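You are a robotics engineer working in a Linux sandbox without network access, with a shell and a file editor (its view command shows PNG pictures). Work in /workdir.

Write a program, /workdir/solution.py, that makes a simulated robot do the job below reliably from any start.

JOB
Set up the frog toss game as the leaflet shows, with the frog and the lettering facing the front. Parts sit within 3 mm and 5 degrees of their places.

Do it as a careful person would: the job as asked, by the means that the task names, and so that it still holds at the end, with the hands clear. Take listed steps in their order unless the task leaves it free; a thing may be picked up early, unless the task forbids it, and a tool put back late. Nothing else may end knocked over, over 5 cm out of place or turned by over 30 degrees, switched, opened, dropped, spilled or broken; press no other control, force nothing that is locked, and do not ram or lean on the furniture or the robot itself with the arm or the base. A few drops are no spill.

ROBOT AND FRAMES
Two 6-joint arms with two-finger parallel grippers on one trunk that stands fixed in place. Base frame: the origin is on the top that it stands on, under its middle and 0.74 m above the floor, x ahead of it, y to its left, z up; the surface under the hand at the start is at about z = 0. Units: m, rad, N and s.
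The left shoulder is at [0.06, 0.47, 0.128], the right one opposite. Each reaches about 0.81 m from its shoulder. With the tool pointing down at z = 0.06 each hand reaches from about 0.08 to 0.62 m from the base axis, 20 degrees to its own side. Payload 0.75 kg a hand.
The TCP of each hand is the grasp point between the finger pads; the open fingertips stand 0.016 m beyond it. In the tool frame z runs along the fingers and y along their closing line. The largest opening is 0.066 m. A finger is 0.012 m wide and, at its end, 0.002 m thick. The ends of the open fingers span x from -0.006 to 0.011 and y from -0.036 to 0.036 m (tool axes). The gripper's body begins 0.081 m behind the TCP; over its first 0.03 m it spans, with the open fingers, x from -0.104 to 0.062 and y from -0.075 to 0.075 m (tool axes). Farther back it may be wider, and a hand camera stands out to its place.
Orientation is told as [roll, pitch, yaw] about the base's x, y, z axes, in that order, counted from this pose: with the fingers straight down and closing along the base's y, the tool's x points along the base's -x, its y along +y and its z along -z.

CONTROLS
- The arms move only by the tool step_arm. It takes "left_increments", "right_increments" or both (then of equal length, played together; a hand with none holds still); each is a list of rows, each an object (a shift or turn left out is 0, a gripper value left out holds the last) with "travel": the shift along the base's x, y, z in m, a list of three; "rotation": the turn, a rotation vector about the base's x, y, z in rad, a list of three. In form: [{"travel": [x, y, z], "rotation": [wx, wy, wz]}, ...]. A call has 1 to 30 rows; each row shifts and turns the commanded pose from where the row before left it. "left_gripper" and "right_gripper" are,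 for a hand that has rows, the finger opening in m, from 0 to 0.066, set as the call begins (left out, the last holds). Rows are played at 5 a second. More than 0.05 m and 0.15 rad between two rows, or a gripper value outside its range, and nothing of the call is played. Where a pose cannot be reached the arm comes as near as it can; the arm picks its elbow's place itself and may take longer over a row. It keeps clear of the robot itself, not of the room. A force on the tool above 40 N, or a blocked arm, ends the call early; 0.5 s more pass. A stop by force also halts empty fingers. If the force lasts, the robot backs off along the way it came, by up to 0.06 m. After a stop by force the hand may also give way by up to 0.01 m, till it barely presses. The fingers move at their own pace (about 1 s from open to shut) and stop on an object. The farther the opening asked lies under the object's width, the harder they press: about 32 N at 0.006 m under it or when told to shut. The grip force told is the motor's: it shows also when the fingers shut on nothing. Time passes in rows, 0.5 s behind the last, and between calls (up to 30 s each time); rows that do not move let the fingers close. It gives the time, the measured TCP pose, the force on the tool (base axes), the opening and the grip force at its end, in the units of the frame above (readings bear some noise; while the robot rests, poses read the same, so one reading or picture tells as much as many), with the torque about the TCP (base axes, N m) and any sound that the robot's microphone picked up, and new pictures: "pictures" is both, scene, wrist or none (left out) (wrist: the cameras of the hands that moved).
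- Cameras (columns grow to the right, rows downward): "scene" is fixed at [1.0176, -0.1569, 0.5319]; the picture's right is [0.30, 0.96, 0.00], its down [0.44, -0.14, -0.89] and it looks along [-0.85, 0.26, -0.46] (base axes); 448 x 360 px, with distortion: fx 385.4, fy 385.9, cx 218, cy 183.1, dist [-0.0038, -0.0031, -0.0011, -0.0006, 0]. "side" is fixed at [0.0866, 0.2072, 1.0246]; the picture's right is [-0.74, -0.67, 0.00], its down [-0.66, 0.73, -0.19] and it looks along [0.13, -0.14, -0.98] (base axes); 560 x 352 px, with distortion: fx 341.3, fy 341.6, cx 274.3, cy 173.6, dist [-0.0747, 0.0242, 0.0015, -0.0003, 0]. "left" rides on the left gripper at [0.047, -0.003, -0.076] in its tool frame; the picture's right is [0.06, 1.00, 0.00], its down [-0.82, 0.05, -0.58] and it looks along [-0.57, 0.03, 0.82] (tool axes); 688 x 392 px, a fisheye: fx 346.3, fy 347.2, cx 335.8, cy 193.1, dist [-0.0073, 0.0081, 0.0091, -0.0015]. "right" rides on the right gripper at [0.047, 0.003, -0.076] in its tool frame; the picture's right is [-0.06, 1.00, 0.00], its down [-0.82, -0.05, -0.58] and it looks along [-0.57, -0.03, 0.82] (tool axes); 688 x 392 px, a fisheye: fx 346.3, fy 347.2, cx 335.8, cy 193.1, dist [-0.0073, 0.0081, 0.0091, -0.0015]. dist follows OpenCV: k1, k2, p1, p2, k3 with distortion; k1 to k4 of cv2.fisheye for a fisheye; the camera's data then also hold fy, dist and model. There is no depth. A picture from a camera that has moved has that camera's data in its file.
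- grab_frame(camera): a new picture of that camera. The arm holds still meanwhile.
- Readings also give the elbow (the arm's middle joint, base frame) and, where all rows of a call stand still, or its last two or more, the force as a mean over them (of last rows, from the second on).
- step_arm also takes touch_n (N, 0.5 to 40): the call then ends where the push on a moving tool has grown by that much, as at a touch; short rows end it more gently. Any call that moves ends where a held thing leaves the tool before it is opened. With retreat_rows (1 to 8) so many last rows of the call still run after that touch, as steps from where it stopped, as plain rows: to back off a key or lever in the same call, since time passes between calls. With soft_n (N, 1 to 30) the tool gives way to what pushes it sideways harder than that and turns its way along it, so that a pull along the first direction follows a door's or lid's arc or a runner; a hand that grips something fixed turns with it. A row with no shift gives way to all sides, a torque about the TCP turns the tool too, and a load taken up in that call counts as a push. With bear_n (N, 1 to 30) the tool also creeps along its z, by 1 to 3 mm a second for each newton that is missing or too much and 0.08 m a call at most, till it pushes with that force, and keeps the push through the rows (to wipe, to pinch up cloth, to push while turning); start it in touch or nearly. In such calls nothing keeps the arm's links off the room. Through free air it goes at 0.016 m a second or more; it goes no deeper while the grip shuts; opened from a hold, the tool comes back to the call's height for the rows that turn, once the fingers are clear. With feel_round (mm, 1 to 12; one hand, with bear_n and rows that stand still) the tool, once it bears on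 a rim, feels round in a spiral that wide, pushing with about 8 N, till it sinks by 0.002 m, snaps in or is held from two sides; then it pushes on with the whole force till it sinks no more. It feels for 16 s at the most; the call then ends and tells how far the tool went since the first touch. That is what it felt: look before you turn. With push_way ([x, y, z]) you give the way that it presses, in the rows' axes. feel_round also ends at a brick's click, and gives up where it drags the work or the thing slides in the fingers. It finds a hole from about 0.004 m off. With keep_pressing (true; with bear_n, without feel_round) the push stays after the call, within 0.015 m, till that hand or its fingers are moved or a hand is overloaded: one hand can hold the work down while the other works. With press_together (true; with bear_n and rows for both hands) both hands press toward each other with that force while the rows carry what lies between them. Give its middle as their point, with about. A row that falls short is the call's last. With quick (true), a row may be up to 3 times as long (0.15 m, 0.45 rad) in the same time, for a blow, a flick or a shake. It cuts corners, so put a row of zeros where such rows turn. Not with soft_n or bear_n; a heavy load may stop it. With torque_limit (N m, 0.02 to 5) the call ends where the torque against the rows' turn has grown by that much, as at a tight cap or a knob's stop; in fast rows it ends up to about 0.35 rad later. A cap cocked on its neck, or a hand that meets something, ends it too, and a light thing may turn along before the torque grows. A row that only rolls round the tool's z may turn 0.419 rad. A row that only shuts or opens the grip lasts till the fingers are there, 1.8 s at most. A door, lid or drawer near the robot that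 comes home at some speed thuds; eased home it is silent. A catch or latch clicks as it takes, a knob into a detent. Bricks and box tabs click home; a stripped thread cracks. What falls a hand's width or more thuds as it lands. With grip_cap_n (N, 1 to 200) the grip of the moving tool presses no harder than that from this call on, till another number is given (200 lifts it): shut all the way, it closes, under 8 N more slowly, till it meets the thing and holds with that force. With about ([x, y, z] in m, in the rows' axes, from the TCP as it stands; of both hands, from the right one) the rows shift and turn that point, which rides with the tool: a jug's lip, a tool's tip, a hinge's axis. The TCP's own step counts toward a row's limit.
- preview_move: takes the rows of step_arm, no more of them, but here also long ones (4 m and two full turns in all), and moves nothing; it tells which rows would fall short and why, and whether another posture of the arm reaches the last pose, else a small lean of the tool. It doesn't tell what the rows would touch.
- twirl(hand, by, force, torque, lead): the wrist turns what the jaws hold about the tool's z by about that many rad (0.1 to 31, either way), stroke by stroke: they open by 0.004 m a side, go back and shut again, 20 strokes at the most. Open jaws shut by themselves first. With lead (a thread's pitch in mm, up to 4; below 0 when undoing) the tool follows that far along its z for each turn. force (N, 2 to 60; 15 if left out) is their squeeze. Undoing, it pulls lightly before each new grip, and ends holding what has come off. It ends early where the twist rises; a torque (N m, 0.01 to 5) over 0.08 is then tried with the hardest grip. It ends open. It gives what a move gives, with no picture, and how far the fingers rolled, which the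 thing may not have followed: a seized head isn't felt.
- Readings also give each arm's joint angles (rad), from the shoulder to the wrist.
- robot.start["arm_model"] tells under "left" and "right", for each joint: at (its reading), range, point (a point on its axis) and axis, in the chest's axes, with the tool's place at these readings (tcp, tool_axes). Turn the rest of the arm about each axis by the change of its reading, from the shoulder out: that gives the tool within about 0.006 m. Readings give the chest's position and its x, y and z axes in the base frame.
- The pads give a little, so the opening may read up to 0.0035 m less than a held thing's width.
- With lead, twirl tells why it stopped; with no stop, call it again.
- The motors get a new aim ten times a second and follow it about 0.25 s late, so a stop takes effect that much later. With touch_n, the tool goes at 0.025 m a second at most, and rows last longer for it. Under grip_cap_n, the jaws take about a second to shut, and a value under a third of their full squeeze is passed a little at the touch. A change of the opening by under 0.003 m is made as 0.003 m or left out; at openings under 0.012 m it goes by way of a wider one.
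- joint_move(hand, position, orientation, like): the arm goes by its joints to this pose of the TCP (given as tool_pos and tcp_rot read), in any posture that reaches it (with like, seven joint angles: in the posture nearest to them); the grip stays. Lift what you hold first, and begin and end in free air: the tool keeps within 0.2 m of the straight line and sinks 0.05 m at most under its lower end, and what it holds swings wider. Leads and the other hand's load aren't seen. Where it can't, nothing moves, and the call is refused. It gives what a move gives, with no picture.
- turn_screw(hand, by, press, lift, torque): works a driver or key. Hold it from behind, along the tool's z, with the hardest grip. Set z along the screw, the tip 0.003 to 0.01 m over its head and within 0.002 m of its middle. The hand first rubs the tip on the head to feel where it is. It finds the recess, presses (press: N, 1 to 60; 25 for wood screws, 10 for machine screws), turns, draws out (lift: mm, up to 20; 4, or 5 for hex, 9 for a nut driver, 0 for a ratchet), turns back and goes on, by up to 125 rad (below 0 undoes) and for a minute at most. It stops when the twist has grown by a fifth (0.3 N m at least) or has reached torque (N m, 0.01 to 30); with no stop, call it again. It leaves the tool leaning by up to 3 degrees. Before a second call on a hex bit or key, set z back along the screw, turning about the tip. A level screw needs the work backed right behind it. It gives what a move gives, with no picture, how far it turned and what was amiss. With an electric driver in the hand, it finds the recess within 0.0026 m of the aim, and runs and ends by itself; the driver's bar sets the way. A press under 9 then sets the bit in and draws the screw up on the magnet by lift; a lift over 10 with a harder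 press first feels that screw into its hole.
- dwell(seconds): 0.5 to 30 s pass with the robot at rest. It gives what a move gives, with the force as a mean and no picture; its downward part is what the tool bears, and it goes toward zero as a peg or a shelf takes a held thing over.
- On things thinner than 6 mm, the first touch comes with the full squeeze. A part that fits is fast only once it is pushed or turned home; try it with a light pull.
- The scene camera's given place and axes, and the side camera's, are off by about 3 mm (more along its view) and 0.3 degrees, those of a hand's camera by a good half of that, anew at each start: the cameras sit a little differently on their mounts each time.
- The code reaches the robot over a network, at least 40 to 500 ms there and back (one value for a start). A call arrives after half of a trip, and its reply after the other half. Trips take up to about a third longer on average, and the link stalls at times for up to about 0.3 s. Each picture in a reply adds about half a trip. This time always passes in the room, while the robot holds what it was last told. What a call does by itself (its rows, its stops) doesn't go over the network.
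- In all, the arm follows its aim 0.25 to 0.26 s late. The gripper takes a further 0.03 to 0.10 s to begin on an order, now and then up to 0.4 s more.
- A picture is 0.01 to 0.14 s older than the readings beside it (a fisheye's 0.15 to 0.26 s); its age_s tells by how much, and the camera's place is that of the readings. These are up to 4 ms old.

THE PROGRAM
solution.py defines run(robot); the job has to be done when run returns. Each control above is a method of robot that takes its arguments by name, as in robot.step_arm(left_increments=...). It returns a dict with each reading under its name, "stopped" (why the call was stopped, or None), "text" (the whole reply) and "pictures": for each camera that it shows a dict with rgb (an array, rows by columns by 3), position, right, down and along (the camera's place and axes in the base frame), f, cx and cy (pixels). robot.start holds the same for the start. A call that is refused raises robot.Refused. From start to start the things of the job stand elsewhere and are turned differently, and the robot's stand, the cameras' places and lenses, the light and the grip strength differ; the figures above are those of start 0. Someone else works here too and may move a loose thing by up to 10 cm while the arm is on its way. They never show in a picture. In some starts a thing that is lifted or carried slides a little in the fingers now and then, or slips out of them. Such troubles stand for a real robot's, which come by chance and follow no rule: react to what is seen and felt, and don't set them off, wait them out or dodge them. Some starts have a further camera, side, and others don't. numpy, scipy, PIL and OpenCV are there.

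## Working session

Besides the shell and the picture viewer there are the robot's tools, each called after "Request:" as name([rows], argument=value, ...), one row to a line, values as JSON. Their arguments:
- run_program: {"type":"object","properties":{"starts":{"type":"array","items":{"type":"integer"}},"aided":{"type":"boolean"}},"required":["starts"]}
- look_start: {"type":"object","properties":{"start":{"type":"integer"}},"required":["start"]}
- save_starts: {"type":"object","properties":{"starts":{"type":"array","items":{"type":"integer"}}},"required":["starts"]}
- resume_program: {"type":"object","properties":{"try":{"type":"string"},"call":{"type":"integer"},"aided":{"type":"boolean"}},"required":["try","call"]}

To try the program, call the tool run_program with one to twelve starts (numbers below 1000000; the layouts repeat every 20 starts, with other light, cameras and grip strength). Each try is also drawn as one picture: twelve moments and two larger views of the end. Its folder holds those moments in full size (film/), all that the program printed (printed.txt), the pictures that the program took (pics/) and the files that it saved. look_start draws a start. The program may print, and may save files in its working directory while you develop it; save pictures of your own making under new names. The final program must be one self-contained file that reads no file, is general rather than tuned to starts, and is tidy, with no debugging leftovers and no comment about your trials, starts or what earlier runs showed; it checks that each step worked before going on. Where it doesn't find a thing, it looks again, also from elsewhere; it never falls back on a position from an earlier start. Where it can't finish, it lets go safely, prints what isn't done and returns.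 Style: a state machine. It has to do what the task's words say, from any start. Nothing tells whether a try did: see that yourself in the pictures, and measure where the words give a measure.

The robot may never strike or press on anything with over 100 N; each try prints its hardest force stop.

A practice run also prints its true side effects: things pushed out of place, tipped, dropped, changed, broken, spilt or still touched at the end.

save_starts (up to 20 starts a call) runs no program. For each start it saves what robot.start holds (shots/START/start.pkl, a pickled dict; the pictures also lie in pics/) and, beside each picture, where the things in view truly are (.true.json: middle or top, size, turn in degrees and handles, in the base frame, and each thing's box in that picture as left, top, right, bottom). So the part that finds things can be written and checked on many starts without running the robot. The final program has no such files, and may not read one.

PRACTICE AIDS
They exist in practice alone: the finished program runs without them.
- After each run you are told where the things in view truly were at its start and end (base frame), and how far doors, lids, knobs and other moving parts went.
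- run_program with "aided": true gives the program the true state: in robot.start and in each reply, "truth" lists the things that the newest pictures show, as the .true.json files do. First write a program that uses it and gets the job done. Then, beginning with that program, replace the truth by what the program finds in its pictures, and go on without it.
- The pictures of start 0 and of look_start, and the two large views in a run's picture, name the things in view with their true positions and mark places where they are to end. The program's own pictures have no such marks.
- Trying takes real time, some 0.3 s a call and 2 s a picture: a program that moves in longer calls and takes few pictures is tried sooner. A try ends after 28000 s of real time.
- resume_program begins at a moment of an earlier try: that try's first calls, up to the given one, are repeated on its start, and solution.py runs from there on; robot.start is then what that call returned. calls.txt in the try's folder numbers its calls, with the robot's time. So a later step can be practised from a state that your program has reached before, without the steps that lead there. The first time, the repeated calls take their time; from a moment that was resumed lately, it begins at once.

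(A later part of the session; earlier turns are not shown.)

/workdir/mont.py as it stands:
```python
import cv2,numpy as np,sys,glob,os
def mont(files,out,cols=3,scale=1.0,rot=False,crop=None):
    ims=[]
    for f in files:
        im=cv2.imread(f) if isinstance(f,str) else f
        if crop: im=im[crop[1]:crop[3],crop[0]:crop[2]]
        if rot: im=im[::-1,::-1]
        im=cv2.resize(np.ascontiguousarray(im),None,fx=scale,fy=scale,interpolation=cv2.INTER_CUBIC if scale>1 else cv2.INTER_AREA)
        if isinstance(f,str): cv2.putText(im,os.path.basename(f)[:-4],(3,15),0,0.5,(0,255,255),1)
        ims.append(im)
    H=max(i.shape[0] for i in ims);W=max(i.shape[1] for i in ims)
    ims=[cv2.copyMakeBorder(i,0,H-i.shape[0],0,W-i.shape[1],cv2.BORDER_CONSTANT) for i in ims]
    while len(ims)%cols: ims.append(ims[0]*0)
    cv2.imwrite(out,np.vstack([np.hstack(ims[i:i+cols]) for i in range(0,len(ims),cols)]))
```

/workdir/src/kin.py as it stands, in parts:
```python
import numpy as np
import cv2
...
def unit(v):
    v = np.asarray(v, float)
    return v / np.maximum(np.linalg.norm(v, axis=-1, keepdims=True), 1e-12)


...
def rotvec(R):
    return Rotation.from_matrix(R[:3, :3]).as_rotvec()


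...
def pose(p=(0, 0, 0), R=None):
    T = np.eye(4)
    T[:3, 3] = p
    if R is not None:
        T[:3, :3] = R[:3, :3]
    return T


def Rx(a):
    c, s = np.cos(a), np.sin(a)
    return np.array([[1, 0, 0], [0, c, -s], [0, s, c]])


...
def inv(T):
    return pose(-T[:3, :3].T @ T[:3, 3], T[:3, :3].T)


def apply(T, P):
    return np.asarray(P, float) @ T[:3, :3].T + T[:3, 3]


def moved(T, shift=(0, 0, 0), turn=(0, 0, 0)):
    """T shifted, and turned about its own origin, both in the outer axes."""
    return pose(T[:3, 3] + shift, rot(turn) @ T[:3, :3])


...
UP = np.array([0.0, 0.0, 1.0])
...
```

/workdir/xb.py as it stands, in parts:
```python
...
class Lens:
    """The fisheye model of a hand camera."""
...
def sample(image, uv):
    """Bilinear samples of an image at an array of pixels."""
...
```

View /workdir/v/a.png

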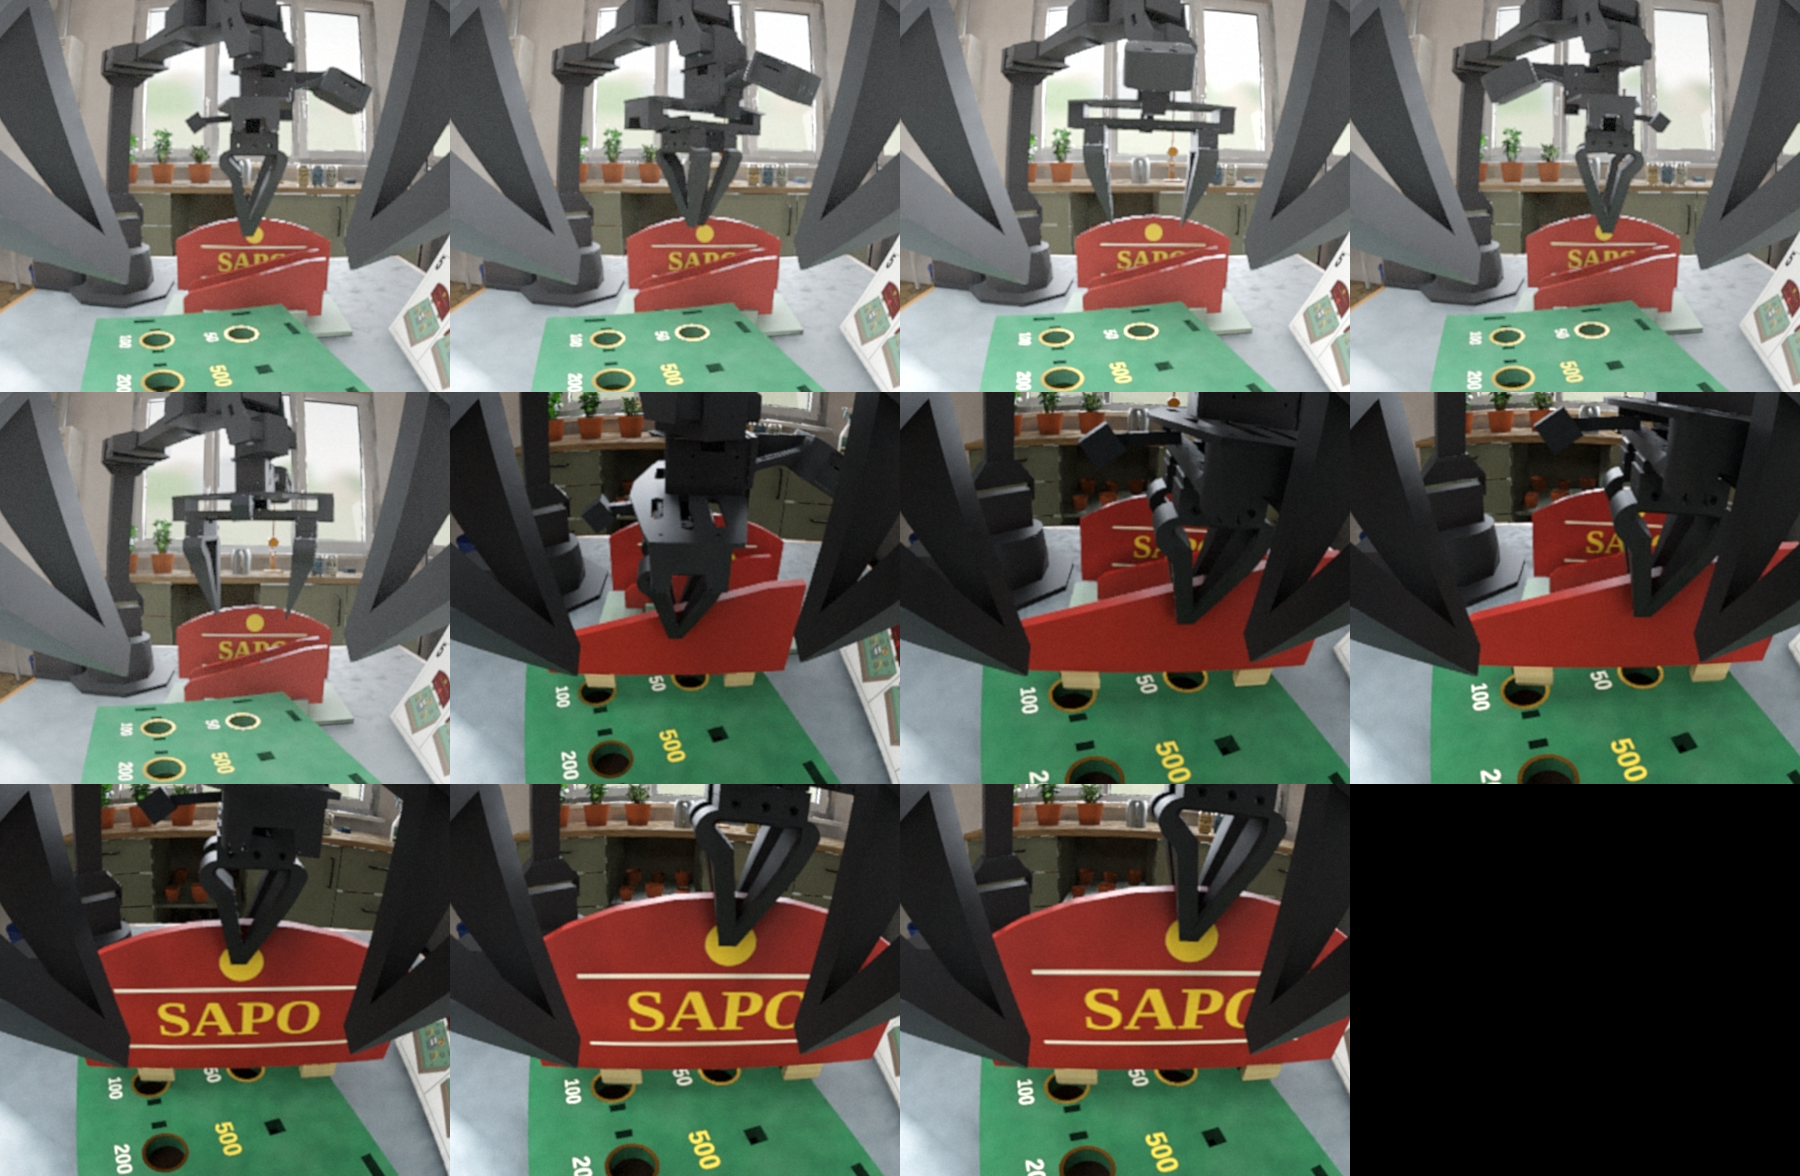

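View /workdir/v/b.png

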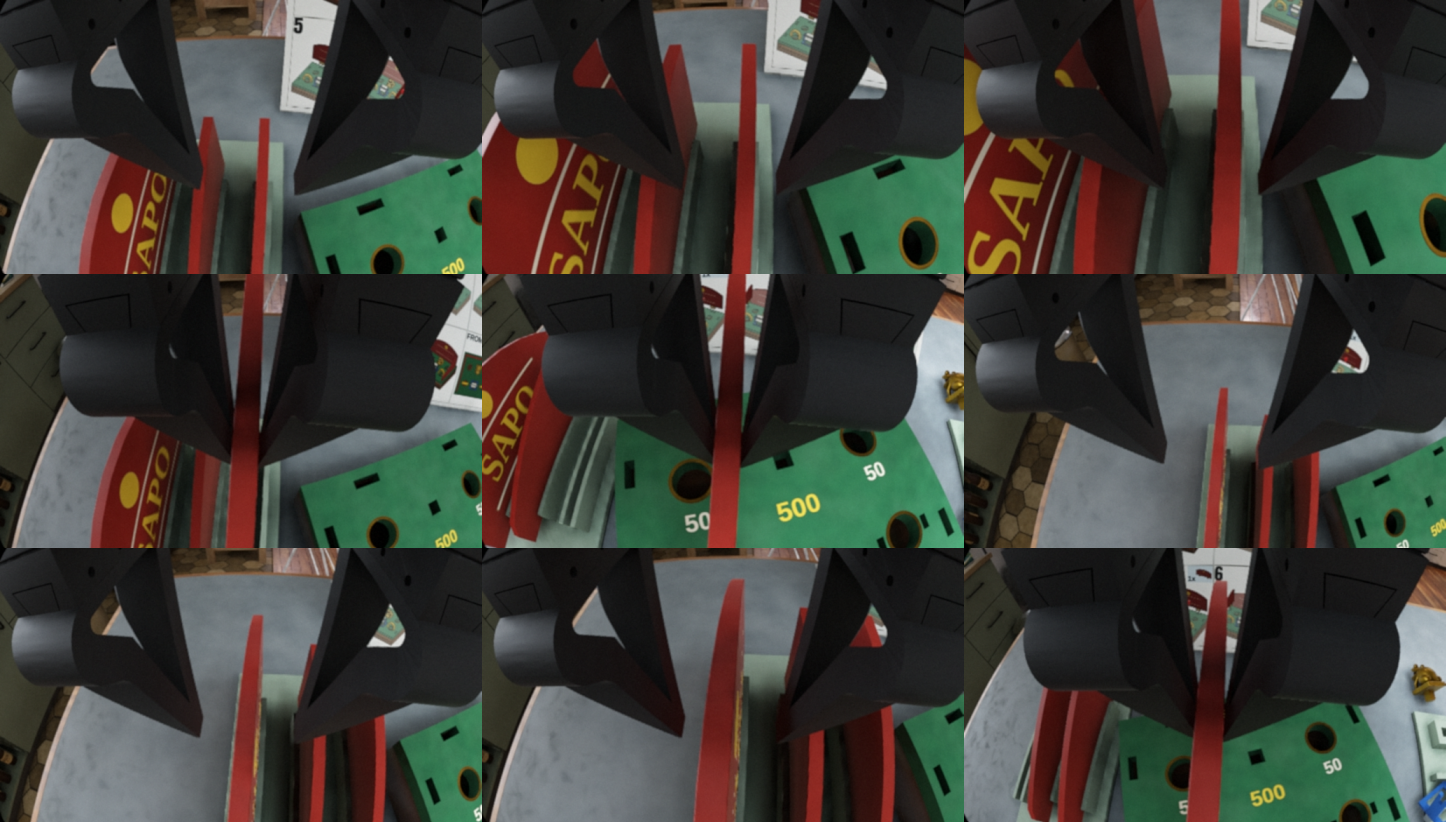

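```bash
cd /workdir
cat > src/body.py <<'EOF'


# ---------------------------------------------------------------- rigid shapes

PLAIN, GREEN, RED, BLUE, YELLOW, WHITE, MINT, DARK = range(8)


class Body:
    """A rigid shape: convex hulls (paint, corners) and ellipsoids (paint, centre, 3 x 3 half axes).

    marks are outlines drawn on a face that looks along +z: points, and normals that leave the paint.
    """

    def __init__(self, hulls, blobs=(), marks=None, step=0.002):
        self.hulls = [(paint, np.array(corners, float)) for paint, corners in hulls]
        self.blobs = [(paint, np.array(c, float), np.array(A, float)) for paint, c, A in blobs]
        self.marks, self.step = marks, step
        self.paints = np.array([s[0] for s in self.hulls + self.blobs])
        self.faces = [self._faces(corners) for _, corners in self.hulls]
        most = max(len(f) for f in self.faces)
        self.planes = np.array([np.resize(f, (most, 4)) for f in self.faces], np.float32)
        self.corners = np.vstack([c for _, c in self.hulls] + [c + ball(60) @ A.T for _, c, A in self.blobs])
        self.middle = (self.corners.min(0) + self.corners.max(0)) / 2
        self.radius = np.linalg.norm(self.corners - self.middle, axis=1).max()
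        self._edges, self._skins = None, {}

    @staticmethod
    def _faces(corners):
        faces = []
        for plane in ConvexHull(corners).equations:
            if all(np.abs(plane - other).max() > 1e-6 for other in faces):
                faces.append(plane)
        return np.array(faces)

    def edges(self):
        """Points along the hulls' edges: place, tangent, the two face normals and the paint."""
        if self._edges is None:
            rows = []
            for (paint, corners), faces in zip(self.hulls, self.faces):
                on = np.abs(corners @ faces[:, :3].T + faces[:, 3]) < 1e-6
                for i, j in combinations(range(len(faces)), 2):
                    ends = corners[on[:, i] & on[:, j]]
                    if len(ends) < 2:
                        continue
                    tangent = unit(np.cross(faces[i, :3], faces[j, :3]))
                    a, b = ends[np.argmin(ends @ tangent)], ends[np.argmax(ends @ tangent)]
                    n = max(1, int(np.linalg.norm(b - a) / self.step))
                    rows += [np.r_[a + (b - a) * (k + 0.5) / n, tangent, faces[i, :3], faces[j, :3], paint]
                             for k in range(n)]
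            self._edges = np.array(rows)
        return self._edges

    def outline(self, eye):
        """What would show as an edge from eye: points, outward normals, paints, and which are creases."""
        e = self.edges()
        sight = e[:, :3] - eye
        one, two = np.sum(e[:, 6:9] * sight, 1) < 0, np.sum(e[:, 9:12] * sight, 1) < 0
        keep = (one != two) | (one & (np.sum(e[:, 6:9] * e[:, 9:12], 1) < 0.6))
        e, sight = e[keep], sight[keep]
        out = unit(np.cross(e[:, 3:6], sight))
        out *= np.where(np.sum(out * (e[:, 6:9] + e[:, 9:12]), 1) < 0, -1, 1)[:, None]
        found = [(e[:, :3], out, e[:, 12], (one & two)[keep])]
        for paint, centre, A in self.blobs:
            back = np.linalg.inv(A)
            v = back @ (eye - centre)
            n = int(2 * np.pi * np.linalg.norm(A) / np.sqrt(3) / self.step)
            a = np.arange(n)[:, None] * 2 * np.pi / n
            u, w = across(v)
            s = v / (v @ v) + np.sqrt(max(0, 1 - 1 / (v @ v))) * (np.cos(a) * u + np.sin(a) * w)
            found.append((centre + s @ A.T, unit(s @ back), np.full(n, paint), np.zeros(n, bool)))
        P, out, paint, crease = (np.concatenate(x) for x in zip(*found))
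        return P, out, paint.astype(int), crease

    def first_hit(self, eye, rays):
        """How far each unit ray goes before it meets the body, and the paint there."""
        far, paint = np.full(len(rays), np.inf), np.full(len(rays), -1)
        to = self.middle - eye
        near = np.flatnonzero(rays @ to > np.sqrt(to @ to - self.radius ** 2)) \
            if to @ to > self.radius ** 2 else np.arange(len(rays))
        if len(near) == 0:
            return far, paint
        r = rays[near]
        normals = self.planes[..., :3].transpose(1, 0, 2)
        slope = normals @ r.T.astype(np.float32)
        slope[slope == 0] = 1e-12
        t = -(normals @ eye + self.planes[..., 3].T).astype(np.float32)[..., None] / slope
        enter, leave = np.where(slope < 0, t, -np.inf).max(0), np.where(slope > 0, t, np.inf).min(0)
        hits = [np.where((enter < leave) & (enter > 0), enter, np.inf)]
        for _, centre, A in self.blobs:
            back = np.linalg.inv(A)
            o, d = back @ (eye - centre), r @ back.T
            a, b = np.sum(d * d, 1), d @ o
            root = b * b - a * (o @ o - 1)
            hits.append(np.where((root > 0) & (b < 0), (-b - np.sqrt(np.abs(root))) / a, np.inf)[None])
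        hits = np.vstack(hits)
        far[near] = hits.min(0)
        paint[near] = np.where(np.isfinite(far[near]), self.paints[hits.argmin(0)], -1)
        return far, paint

    def distance(self, P):
        """Signed distance of points from the body; never more than the true one."""
        normals = self.planes[..., :3].transpose(1, 0, 2)
        d = (normals @ P.T.astype(np.float32) + self.planes[..., 3].T[..., None]).max(0).min(0)
        for _, centre, A in self.blobs:
            back = np.linalg.inv(A)
            s = (P - centre) @ back.T
            k = np.linalg.norm(s, axis=1)
            d = np.minimum(d, k * (k - 1) / (np.linalg.norm(s @ back, axis=1) + 1e-9))
        return d

    def skin(self, step, paint=None):
        """Points about a step apart that cover the surface."""
        if (step, paint) not in self._skins:
            points = [c + ball(int(5 * np.sum(A * A) / step ** 2) + 6) @ A.T
                      for p, c, A in self.blobs if paint in (None, p)]
            for (p, corners), faces in zip(self.hulls, self.faces):
                if paint not in (None, p):
                    continue
                points.insert(0, corners)
                for face in faces:
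                    rim = corners[np.abs(corners @ face[:3] + face[3]) < 1e-6]
                    u, w = across(face[:3])
                    rim = rim[np.argsort(np.arctan2((rim - rim.mean(0)) @ w, (rim - rim.mean(0)) @ u))]
                    points += [np.linspace(a, b, int(np.linalg.norm(b - a) / step) + 2)
                               for a, b in zip(rim, np.roll(rim, 1, 0))]
                    grid = np.array([rim.mean(0)]) + np.reshape([
                        a * u + b * w for a in np.arange(*np.sort((rim - rim.mean(0)) @ u)[[0, -1]], step)
                        for b in np.arange(*np.sort((rim - rim.mean(0)) @ w)[[0, -1]], step)], (-1, 3))
                    points.append(grid[(grid @ faces[:, :3].T + faces[:, 3]).max(1) < 1e-6])
            P = np.vstack(points)
            P = P[self.distance(P) > -0.001]
            self._skins[step, paint] = P[np.unique(np.round(P / (0.6 * step)), axis=0, return_index=True)[1]]
        return self._skins[step, paint]


def ball(n):
    """n directions spread evenly."""
    z = 1 - (2 * np.arange(n) + 1) / n
    a = np.arange(n) * np.pi * (3 - np.sqrt(5))
    return np.stack([np.sqrt(1 - z * z) * np.cos(a), np.sqrt(1 - z * z) * np.sin(a), z], 1)


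def across(v):
    """Two unit vectors square to v and to each other."""
    u = unit(np.cross(v, np.eye(3)[np.argmin(np.abs(v))]))
    return u, np.cross(unit(v), u)


# Shapes are written in millimetres.

def box(x, y, z):
    return np.array([(a, b, c) for a in x for b in y for c in z]) / 1000


def plate(outline, y):
    """An outline in x and z, drawn out along y."""
    return np.array([(a, b, c) for a, c in outline for b in y]) / 1000


def peg(x, y, length, width, depth, taper, lead):
    """A peg that hangs from z = 0 and narrows by taper a side over its last lead."""
    a, b = np.array([-length, length]) / 2, np.array([-width, width]) / 2
    return np.vstack([box(x + a, y + b, (0, lead - depth)),
                      box(x + a - np.sign(a) * taper, y + b - np.sign(b) * taper, (-depth,))])


def rod(a, b, radius, sides=8):
    u, w = across(np.subtract(b, a))
    ring = [radius * (np.cos(t) * u + np.sin(t) * w) for t in np.arange(sides) * 2 * np.pi / sides]
    return np.vstack([np.add(a, ring), np.add(b, ring)]) / 1000


def egg(paint, centre, radii, lean=0.0):
    return paint, np.array(centre) / 1000, Rx(lean) @ np.diag(radii) / 1000
EOF
sed -i 's/^import numpy as np$/from itertools import combinations\n\nimport cv2\nimport numpy as np/; 0,/^import cv2$/!{/^import cv2$/d}' src/kin.py
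python3 - <<'EOF'
s=open('/workdir/src/kin.py').read()
i=s.index('# ----')
s="from itertools import combinations\n\nimport cv2\nimport numpy as np\nfrom scipy.optimize import least_squares\nfrom scipy.spatial import ConvexHull\nfrom scipy.spatial.transform import Rotation\n\n\n"+s[i:]
open('/workdir/src/kin.py','w').write(s)
EOF
cat > src/fit.py <<'EOF'


# ---------------------------------------------------------------- fitting shapes to pictures

def likeness(colour, paint):
    """How much colours (..., 3) look like a paint, from 0 to 1."""
    r, g, b = (colour[..., k] + 6.0 for k in range(3))
    if paint == GREEN:
        v = (np.log(g / r) - 0.15) / 0.3 * (g > b)
    elif paint == RED:
        v = (np.log(r / np.maximum(g, b)) - 0.3) / 0.5
    elif paint == BLUE:
        v = (np.minimum(np.log(b / r) / 2, np.log(b / g)) - 0.12) / 0.2
    elif paint == YELLOW:
        v = (np.log(np.minimum(r, g) / b) - 0.2) / 0.35
    elif paint == MINT:
        v = np.minimum(np.log(g / b) / 0.1, 1) * np.minimum(np.log(g / r) / 0.04, (0.45 - np.log(g / r)) / 0.15).clip(0, 1)
    elif paint == DARK:
        v = np.log(170 / np.maximum(np.maximum(r, g), b)) / 0.8
    else:
        v = np.log(np.minimum(np.minimum(r, g), b) / 260) / 1.2 + 1
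    return np.clip(v, 0, 1)


def contrast(inside, outside, paint):
    """How much a change of colour looks like leaving a paint, from 0 to 1."""
    if paint == GREEN:
        strength = [np.maximum(c @ np.float32([-0.75, 1, -0.25]), 8) for c in (inside, outside)]
        return np.clip(np.log(strength[0] / strength[1]) / 0.6, 0, 1)
    if paint == WHITE:
        return np.clip(np.log((inside.min(-1) + 10) / (outside.min(-1) + 10)) / 0.15, 0, 1)
    if paint == PLAIN:
        return np.clip(np.linalg.norm(inside - outside, axis=-1) / 30, 0, 1)
    return np.clip(1.5 * (likeness(inside, paint) - likeness(outside, paint)), 0, 1)


class View:
    """A picture with its camera's pose, that pose's covariance, and what else stands in the room."""

    def __init__(self, rgb, lens, camera, blind):
        self.rgb = cv2.GaussianBlur(rgb.astype(np.float32), (0, 0), 0.7)
        self.lens, self.camera, self.blind = lens, camera, blind
        self.doubt = spread(0.001, 0.004)
        self.room = {}

    def pixels(self, P):
        return self.lens.pixels((P - self.camera[:3, 3]) @ self.camera[:3, :3])

    def shows(self, uv):
        """Which pixels lie in the picture and off the camera's own fingers."""
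        x, y = np.round(uv[..., 0]).astype(int), np.round(uv[..., 1]).astype(int)
        return ~self.blind[y.clip(0, self.lens.height - 1), x.clip(0, self.lens.width - 1)]

    def first_hit(self, P, things):
        """Along the sight lines through points: how far the first of the things is, and its paint."""
        eye = self.camera[:3, 3]
        rays = unit(P - eye)
        far, paint = np.full(len(P), np.inf), np.full(len(P), -1)
        for body, T in things:
            d, p = body.first_hit(apply(inv(T), eye), rays @ T[:3, :3])
            paint = np.where(d < far, p, paint)
            far = np.minimum(far, d)
        return far, paint

    def others(self, skip):
        return [thing for name, thing in self.room.items() if name != skip]

    def sees(self, P, skip=None, slack=0.002):
        """Which points have a free line of sight."""
        seen = self.shows(self.pixels(P))
        Q = P[seen]
        seen[seen] = self.first_hit(Q, self.others(skip))[0] > np.linalg.norm(Q - self.camera[:3, 3], axis=1) - slack
        return seen


def spread(shift, turn):
    """Covariance of a pose from its standard deviations (one number each, or three)."""
    return np.diag(np.r_[np.ones(3) * shift, np.ones(3) * turn] ** 2)


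def twist(A, B):
    """The shift and turn that take pose B to pose A."""
    return np.r_[A[:3, 3] - B[:3, 3], rotvec(A[:3, :3] @ B[:3, :3].T)]


def expected_edges(view, body, T, name, creases):
    """The edges of a body that a view should show: points (body axes), image normals and paints."""
    eye = apply(inv(T), view.camera[:3, 3])
    P, out, paint, crease = body.outline(eye)
    marked = np.zeros(len(P), bool)
    if body.marks is not None and eye[2] > body.marks[0][0, 2]:
        Q, normal = body.marks
        side = unit(np.cross(np.cross(normal, UP), Q - eye))
        side *= np.sign(np.sum(side * normal, 1))[:, None]
        P, out = np.vstack([P, Q]), np.vstack([out, side])
        paint, crease = np.r_[paint, np.full(len(Q), body.paints[0])], np.r_[crease, np.zeros(len(Q), bool)]
        marked = np.r_[marked, np.ones(len(Q), bool)]
    W, out = apply(T, P), out @ T[:3, :3].T
    keep = view.shows(view.pixels(W)) & (W[:, 2] > -0.002) & (creases | ~crease)
    P, W, out, paint, crease, marked = (a[keep] for a in (P, W, out, paint, crease, marked))
    far = np.linalg.norm(W - view.camera[:3, 3], axis=1)
    pixel = (far / view.lens.f[0])[:, None] * out
    own, behind = view.first_hit(W + 0.5 * pixel, [(body, T)])
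    keep = marked | np.where(crease, own > far - 0.0015, own > far + 0.001)
    if creases:
        inner = view.first_hit(W - 0.5 * pixel, [(body, T)])[0]
        keep &= ~crease | (np.minimum(own, inner) > far - 0.0015) & (body.distance(P) > -1e-5)
    others = view.others(name)
    if others:
        beside, beyond = view.first_hit(W + 3 * pixel, others)
        keep &= (beside > far - 0.004) & (view.first_hit(W - 2 * pixel, others)[0] > far - 0.001)
        behind = np.where(np.isfinite(own), behind, beyond)
    paint = np.where(~marked & (crease | (behind == paint)), PLAIN, paint)
    keep &= creases | (paint != PLAIN)
    return P[keep], unit(view.pixels(W + pixel) - view.pixels(W))[keep], paint[keep]


def find_edges(view, uv, normal, paint, reach):
    """Along each normal: the offset of the likeliest edge, in pixels, and its weight (0 if there is none)."""
    s = np.arange(-reach - 2, reach + 2.1, 0.5)
    line = uv[:, None] + s[None, :, None] * normal[:, None]
    colour = sample(view.rgb, line)
    clear = view.shows(line)
    slope = np.linalg.norm(colour[:, 4:-2] - colour[:, 2:-4], axis=-1)
    before, here, after = slope[:, :-2], slope[:, 1:-1], slope[:, 2:]
    weight = np.zeros(here.shape, np.float32)
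    for p in np.unique(paint):
        weight[paint == p] = contrast(colour[paint == p, :-8], colour[paint == p, 8:], p)
    weight *= (here >= before) & (here > after) & (here > 3) & clear[:, :-8] & clear[:, 8:]
    weight *= np.sqrt(np.minimum(here / 15, 1))
    s = s[4:-4]
    weight[paint == PLAIN] *= np.abs(s) <= 2.5
    best = np.argmax(weight * np.exp(-0.5 * (s / (0.8 * reach)) ** 2), axis=1)
    k = np.arange(len(uv))
    a, b, c = before[k, best], here[k, best], after[k, best]
    offset = s[best] + 0.25 * np.clip((a - c) / np.minimum(a - 2 * b + c, -1e-6), -1, 1)
    return offset, np.where(weight[k, best] > 0.2, weight[k, best], 0)


class Fit:
    """The result of fitting a body: its pose, the cameras' poses, covariances and how well edges matched."""

    def __init__(self, T, cameras, covariance, matched, expected):
        self.T, self.cameras, self.covariance = T, cameras, covariance
        self.matched, self.expected = np.array(matched), np.array(expected)
        self.share = self.matched.sum() / max(self.expected.sum(), 1)

    def good(self, share=0.55, count=25):
        return self.share >= share and self.matched.sum() >= count


def fit(body, T, doubt, views, name=None, reaches=(12, 8, 5, 3, 3)):
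    """Move a body (prior T, covariance doubt) and the cameras until the outlines lie on the pictures' edges."""
    priors = [T] + [v.camera for v in views]
    poses = list(priors)
    n = 6 * len(priors)
    firm = np.zeros((n, n))
    for k, C in enumerate([doubt] + [v.doubt for v in views]):
        firm[6 * k:6 * k + 6, 6 * k:6 * k + 6] = np.linalg.inv(C)
    for reach in reaches:
        seen = []
        for view, camera in zip(views, poses[1:]):
            view.camera = camera
            P, normal, paint = expected_edges(view, body, poses[0], name, reach <= 3)
            uv = view.pixels(apply(poses[0], P))
            offset, weight = find_edges(view, uv, normal, paint, reach)
            weight = weight * np.where(paint == PLAIN, 0.4, 1) * min(1, 150 / max(1, np.count_nonzero(weight)))
            seen.append((P, normal, uv + normal * offset[:, None], weight, paint != PLAIN))
        for _ in range(3):
            H, b = firm.copy(), -firm @ np.concatenate([twist(A, B) for A, B in zip(poses, priors)])
            matched, expected = [], []
            for k, (view, (P, normal, target, weight, painted)) in enumerate(zip(views, seen), 1):
                view.camera = poses[k]
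                W = apply(poses[0], P)
                uv = view.pixels(W)
                miss = np.sum((target - uv) * normal, 1)
                G = np.stack([np.sum((view.pixels(W + 1e-5 * e) - uv) * normal, 1) / 1e-5 for e in np.eye(3)], 1)
                J = np.hstack([G, np.cross(W - poses[0][:3, 3], G), -G, -np.cross(W - poses[k][:3, 3], G)])
                w = weight / (1 + (miss / (reach / 4)) ** 2) / (0.3 * reach) ** 2
                at = np.r_[0:6, 6 * k:6 * k + 6]
                H[np.ix_(at, at)] += J.T @ (J * w[:, None])
                b[at] += J.T @ (w * miss)
                matched.append(np.count_nonzero(painted & (weight > 0) & (np.abs(miss) < 1.5)))
                expected.append(np.count_nonzero(painted))
            step = np.linalg.solve(H, b).reshape(-1, 6)
            poses = [moved(A, d[:3], d[3:]) for A, d in zip(poses, step)]
    for view, camera in zip(views, priors[1:]):
        view.camera = camera
    return Fit(poses[0], poses[1:], np.linalg.inv(H), matched, expected)
EOF
cat > mt.py <<'EOF'
# offline model tools
import glob,json,os
exec(''.join(open('/workdir/src/'+f+'.py').read() for f in ('kin','cam','body','fit','x_base')))
from mont import mont
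np.set_printoptions(precision=2,suppress=True,linewidth=200)
def loadpic(f):
    p=json.load(open(f[:-4]+'.json'));p['rgb']=cv2.imread(f)[:,:,::-1].copy();return p
def border(l):
    b=np.zeros((l.height,l.width),bool);b[:2]=b[-2:]=b[:,:2]=b[:,-2:]=True;return b
def draw(v,things,scale=2,centre=None,size=200,gamma=1,rot=True,creases=True,cam=None):
    im=(255*(np.clip(v.rgb,0,255)[:,:,::-1]/255)**gamma).astype(np.uint8);im=cv2.resize(im,None,fx=scale,fy=scale,interpolation=cv2.INTER_CUBIC)
    old=v.camera
    if cam is not None: v.camera=cam
    for t in things:
        b,T=t[:2];name=t[2] if len(t)>2 else None
        P,n,paint=expected_edges(v,b,T,name,creases)
        for u,p in zip((v.pixels(apply(T,P))+.5)*scale-.5,paint): cv2.circle(im,(int(u[0]*16),int(u[1]*16)),12,(255,255,0) if p==PLAIN else (255,0,255),-1,cv2.LINE_AA,4)
    if centre is not None:
        u=(v.pixels(np.array(centre,float))*scale).astype(int);h=int(size*scale//2);im=cv2.copyMakeBorder(im,h,h,h,h,cv2.BORDER_CONSTANT)
        u=np.clip(u,0,[im.shape[1]-2*h,im.shape[0]-2*h]);im=im[u[1]:u[1]+2*h,u[0]:u[0]+2*h]
    v.camera=old
    return np.ascontiguousarray(im[::-1,::-1]) if rot else im
def provenance(body,P):
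    """linear maps from the shape's numbers to each point"""
    out=[]
    segs=[(k,i,j) for k,(_,c) in enumerate(body.hulls) for i,j in combinations(range(len(c)),2)]
    A=np.array([body.hulls[k][1][i] for k,i,j in segs]);B=np.array([body.hulls[k][1][j] for k,i,j in segs]);D=B-A
    off=np.cumsum([0]+[len(c) for _,c in body.hulls]);nv=off[-1]
    Wt=np.zeros((len(P),nv+4*len(body.blobs)))
    t=np.clip(np.einsum('nsk,sk->ns',P[:,None]-A,D)/(np.sum(D*D,1)+1e-18),0,1);d=np.linalg.norm(A+t[...,None]*D-P[:,None],axis=2);s=d.argmin(1)
    for n in range(len(P)):
        if d[n,s[n]]<2e-6:
            k,i,j=segs[s[n]];Wt[n,off[k]+i]=1-t[n,s[n]];Wt[n,off[k]+j]=t[n,s[n]]
        elif body.blobs:
            S=[np.linalg.solve(M,P[n]-c) for _,c,M in body.blobs];k=np.argmin([abs(np.linalg.norm(x)-1) for x in S]);Wt[n,nv+4*k]=1;Wt[n,nv+4*k+1:nv+4*k+4]=S[k]
    return Wt
def numbers(h,b=()): return np.vstack([np.array(c) for _,c in h]+[np.vstack([c,np.array(M).T]) for _,c,M in b])
def fit_shape(spec,p,sig,groups,reaches=(8,5,3,3,3),step=0.002,name=None):
    """groups: list of dict(T,doubt,views[,arg]); spec(p,arg)->(hulls,blobs)"""
    p0=dict(p);p=dict(p);keys=[k for k in p if sig.get(k,sig.get('*',2))>0];S=np.array([sig.get(k,sig.get('*',2)) for k in keys],float)
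    for reach in reaches:
        Hs=np.diag(1/S**2);bs=-np.array([p[k]-p0[k] for k in keys])/S**2;shares=[];cache={}
        for g in groups:
            arg=g.get('arg')
            if arg not in cache:
                sp=spec(p,arg);N0=numbers(*sp);cache[arg]=(Body(*sp,step=step),np.array([(numbers(*spec({**p,k:p[k]+1e-3},arg))-N0)/1e-3 for k in keys]))
            body,dN=cache[arg];g['body']=body
            F=fit(body,g['T'],g['doubt'],g['views'],g.get('name',name),(reach,reach));g['fit']=F;shares.append(F.share)
            if not g.get('fixed'): g['T']=F.T
            n=6+6*len(g['views']);H=np.zeros((n+len(keys),)*2);b=np.zeros(n+len(keys))
            for k,(C,A,B) in enumerate(zip([g['doubt']]+[v.doubt for v in g['views']],[F.T]+F.cameras,[g['T']]+[v.camera for v in g['views']])):
                I=np.linalg.inv(C);H[6*k:6*k+6,6*k:6*k+6]=I;b[6*k:6*k+6]=-I@twist(A,B)
            for k,v in enumerate(g['views'],1):
                old=v.camera;v.camera=F.cameras[k-1]
                P,nr,paint=expected_edges(v,body,F.T,g.get('name',name),reach<=3)
                if len(P):
                    W=apply(F.T,P);uv=v.pixels(W);miss,w=find_edges(v,uv,nr,paint,reach)
                    G=np.stack([np.sum((v.pixels(W+1e-5*e)-uv)*nr,1)/1e-5 for e in np.eye(3)],1)
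                    Js=np.einsum('knc,nc->nk',provenance(body,P)@dN,G@F.T[:3,:3])
                    J=np.hstack([G,np.cross(W-F.T[:3,3],G),-G,-np.cross(W-v.camera[:3,3],G),Js]);w=w*np.where(paint==PLAIN,.5,1)/(1+(miss/(reach/3))**2)/(0.3*reach)**2*min(1,150/len(P))
                    at=np.r_[0:6,6*k:6*k+6,n:n+len(keys)];H[np.ix_(at,at)]+=J.T@(J*w[:,None]);b[at]+=J.T@(w*miss)
                v.camera=old
            X=np.linalg.solve(H[:n,:n],np.c_[H[:n,n:],b[:n]]);Hs+=H[n:,n:]-H[n:,:n]@X[:,:-1];bs+=b[n:]-H[n:,:n]@X[:,-1]
        d=np.linalg.solve(Hs,bs)
        for k,x in zip(keys,d):p[k]+=x
    print('share',np.round(shares,2)[:14],np.mean(shares).round(2))
    sd=np.sqrt(np.diag(np.linalg.inv(Hs)))
    print(', '.join('%s=%.2f%s'%(k,p[k],'?' if s>0.3*S[i] else '') for i,(k,s) in enumerate(zip(keys,sd))))
    return p
def mount0(h):
    s=1 if h=='right' else -1
    R=np.array([[-0.0593*s,-0.8166,-0.5742],[0.9982,-0.0486*s,-0.0342*s],[0,-0.5752,0.818]]);u,_,v=np.linalg.svd(R)
    return pose((0.047,0.003*s,-0.076),u@v)
EOF
cat > m_finger.py <<'EOF'
from mt import *
P=dict(tn=11,tf=-1,ti=0,tif=0,to=2,nx=21.5,ni=5.5,no=19,fx=-24,fi=3,fo=21,ri=6,ro=25,b1=27.5,b2=29.5,b3=27,z0=-39,rx=20.5,tz=16)
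def spec(p,o):
    H=[]
    for s in (-1,1):
        blade=[(p['tn'],p['ti'],p['tz']),(p['tn'],p['to'],p['tz']),(p['tf'],p['tif'],p['tz']),(p['tf'],p['to'],p['tz']),(p['nx'],p['ni'],-39),(p['nx'],p['no'],-39),(p['fx'],p['fi'],-47),(p['fx'],p['fo'],-47)]
        root=plate([(p['nx'],p['z0']),(p['b1'],-46),(p['b2'],-51),(p['b3'],-56),(p['rx'],-59),(0,-59),(0,-45)],(p['ri'],p['ro']))
        root2=box((-26,p['rx']),(p['ri']+1,p['ro']+2),(-81,-55))
        for c in (np.array(blade)/1000,root,root2): H.append((DARK,(c+[0,o/2,0])*[1,s,1]))
    return H,()
G=[]
def add(pic,h,o):
    l=Lens(pic);v=View(pic['rgb'],l,moved(mount0(h),(0,0,1)),border(l));v.doubt=spread(0.0017,0.003);return v
import pickle
for s in range(0,20):
    d=pickle.load(open(f'shots/{s}/start.pkl','rb'))
    for h in ('left','right'): G.append(dict(T=pose((0,0,1)),fixed=1,doubt=spread(1e-5,1e-5),views=[add(d['pictures'][h],h,0)],arg=0.0659))
L=[d for d in pickle.load(open('runs/004_start0/log.pkl','rb')) if d['tag']=='open']
for d in L: G.append(dict(T=pose((0,0,1)),fixed=1,doubt=spread(1e-5,1e-5),views=[add(d['pictures']['right'],'right',0)],arg=d['right_opening']))
p=fit_shape(spec,P,{'*':1.5,'tz':0,'ti':0.01},G,(16,10,6,4,4))
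D=np.array([twist(g['fit'].cameras[0],g['views'][0].camera) for g in G])*1e3
print(D[:40].mean(0),D[:40].std(0));print(D[[1,40,41,42,43,44,45,46]])
mont([draw(g['views'][0],[(g['body'],g['T'])],scale=1.3,gamma=.6,rot=False,creases=False,cam=g['fit'].cameras[0]) for g in (G[8],G[40],G[43],G[45])],'v/a.png',cols=2)
EOF
time python3 m_finger.py
```

```text
share [0.69 0.74 0.37 0.77 0.77 0.53 0.47 0.2  0.47 0.72 0.17 0.69 0.38 0.39] 0.54
tn=9.83, tf=0.09, ti=-0.00?, tif=-0.34, to=1.22, nx=21.28, ni=5.50?, no=23.02, fx=-22.83, fi=6.00, fo=22.01?, ri=7.20, ro=25.15, b1=27.94, b2=28.20, b3=25.43, z0=-40.14?, rx=19.01
[ 0.33  0.06  0.16 -0.54  0.64  0.5 ] [1.01 0.68 1.59 1.19 1.69 2.48]
[[-0.66  1.22  0.48 -0.82 -2.53  2.77]
 [-0.71  1.23  0.38 -0.2  -1.83  2.42]
 [-0.94  1.18  0.5  -0.54 -0.19  2.27]
 [-1.1   1.16  0.53 -0.19  1.26  1.9 ]
 [-1.25  1.1   0.94 -1.27  1.04  2.67]
 [-1.38  0.97  1.18 -1.52 -0.04  1.64]
 [-1.24  0.98  0.96 -1.72 -0.67  1.6 ]
 [-0.79  0.51  0.29 -1.43  1.16  0.83]]
real	0m4.165s
user	0m3.851s
sys	0m0.355s
```

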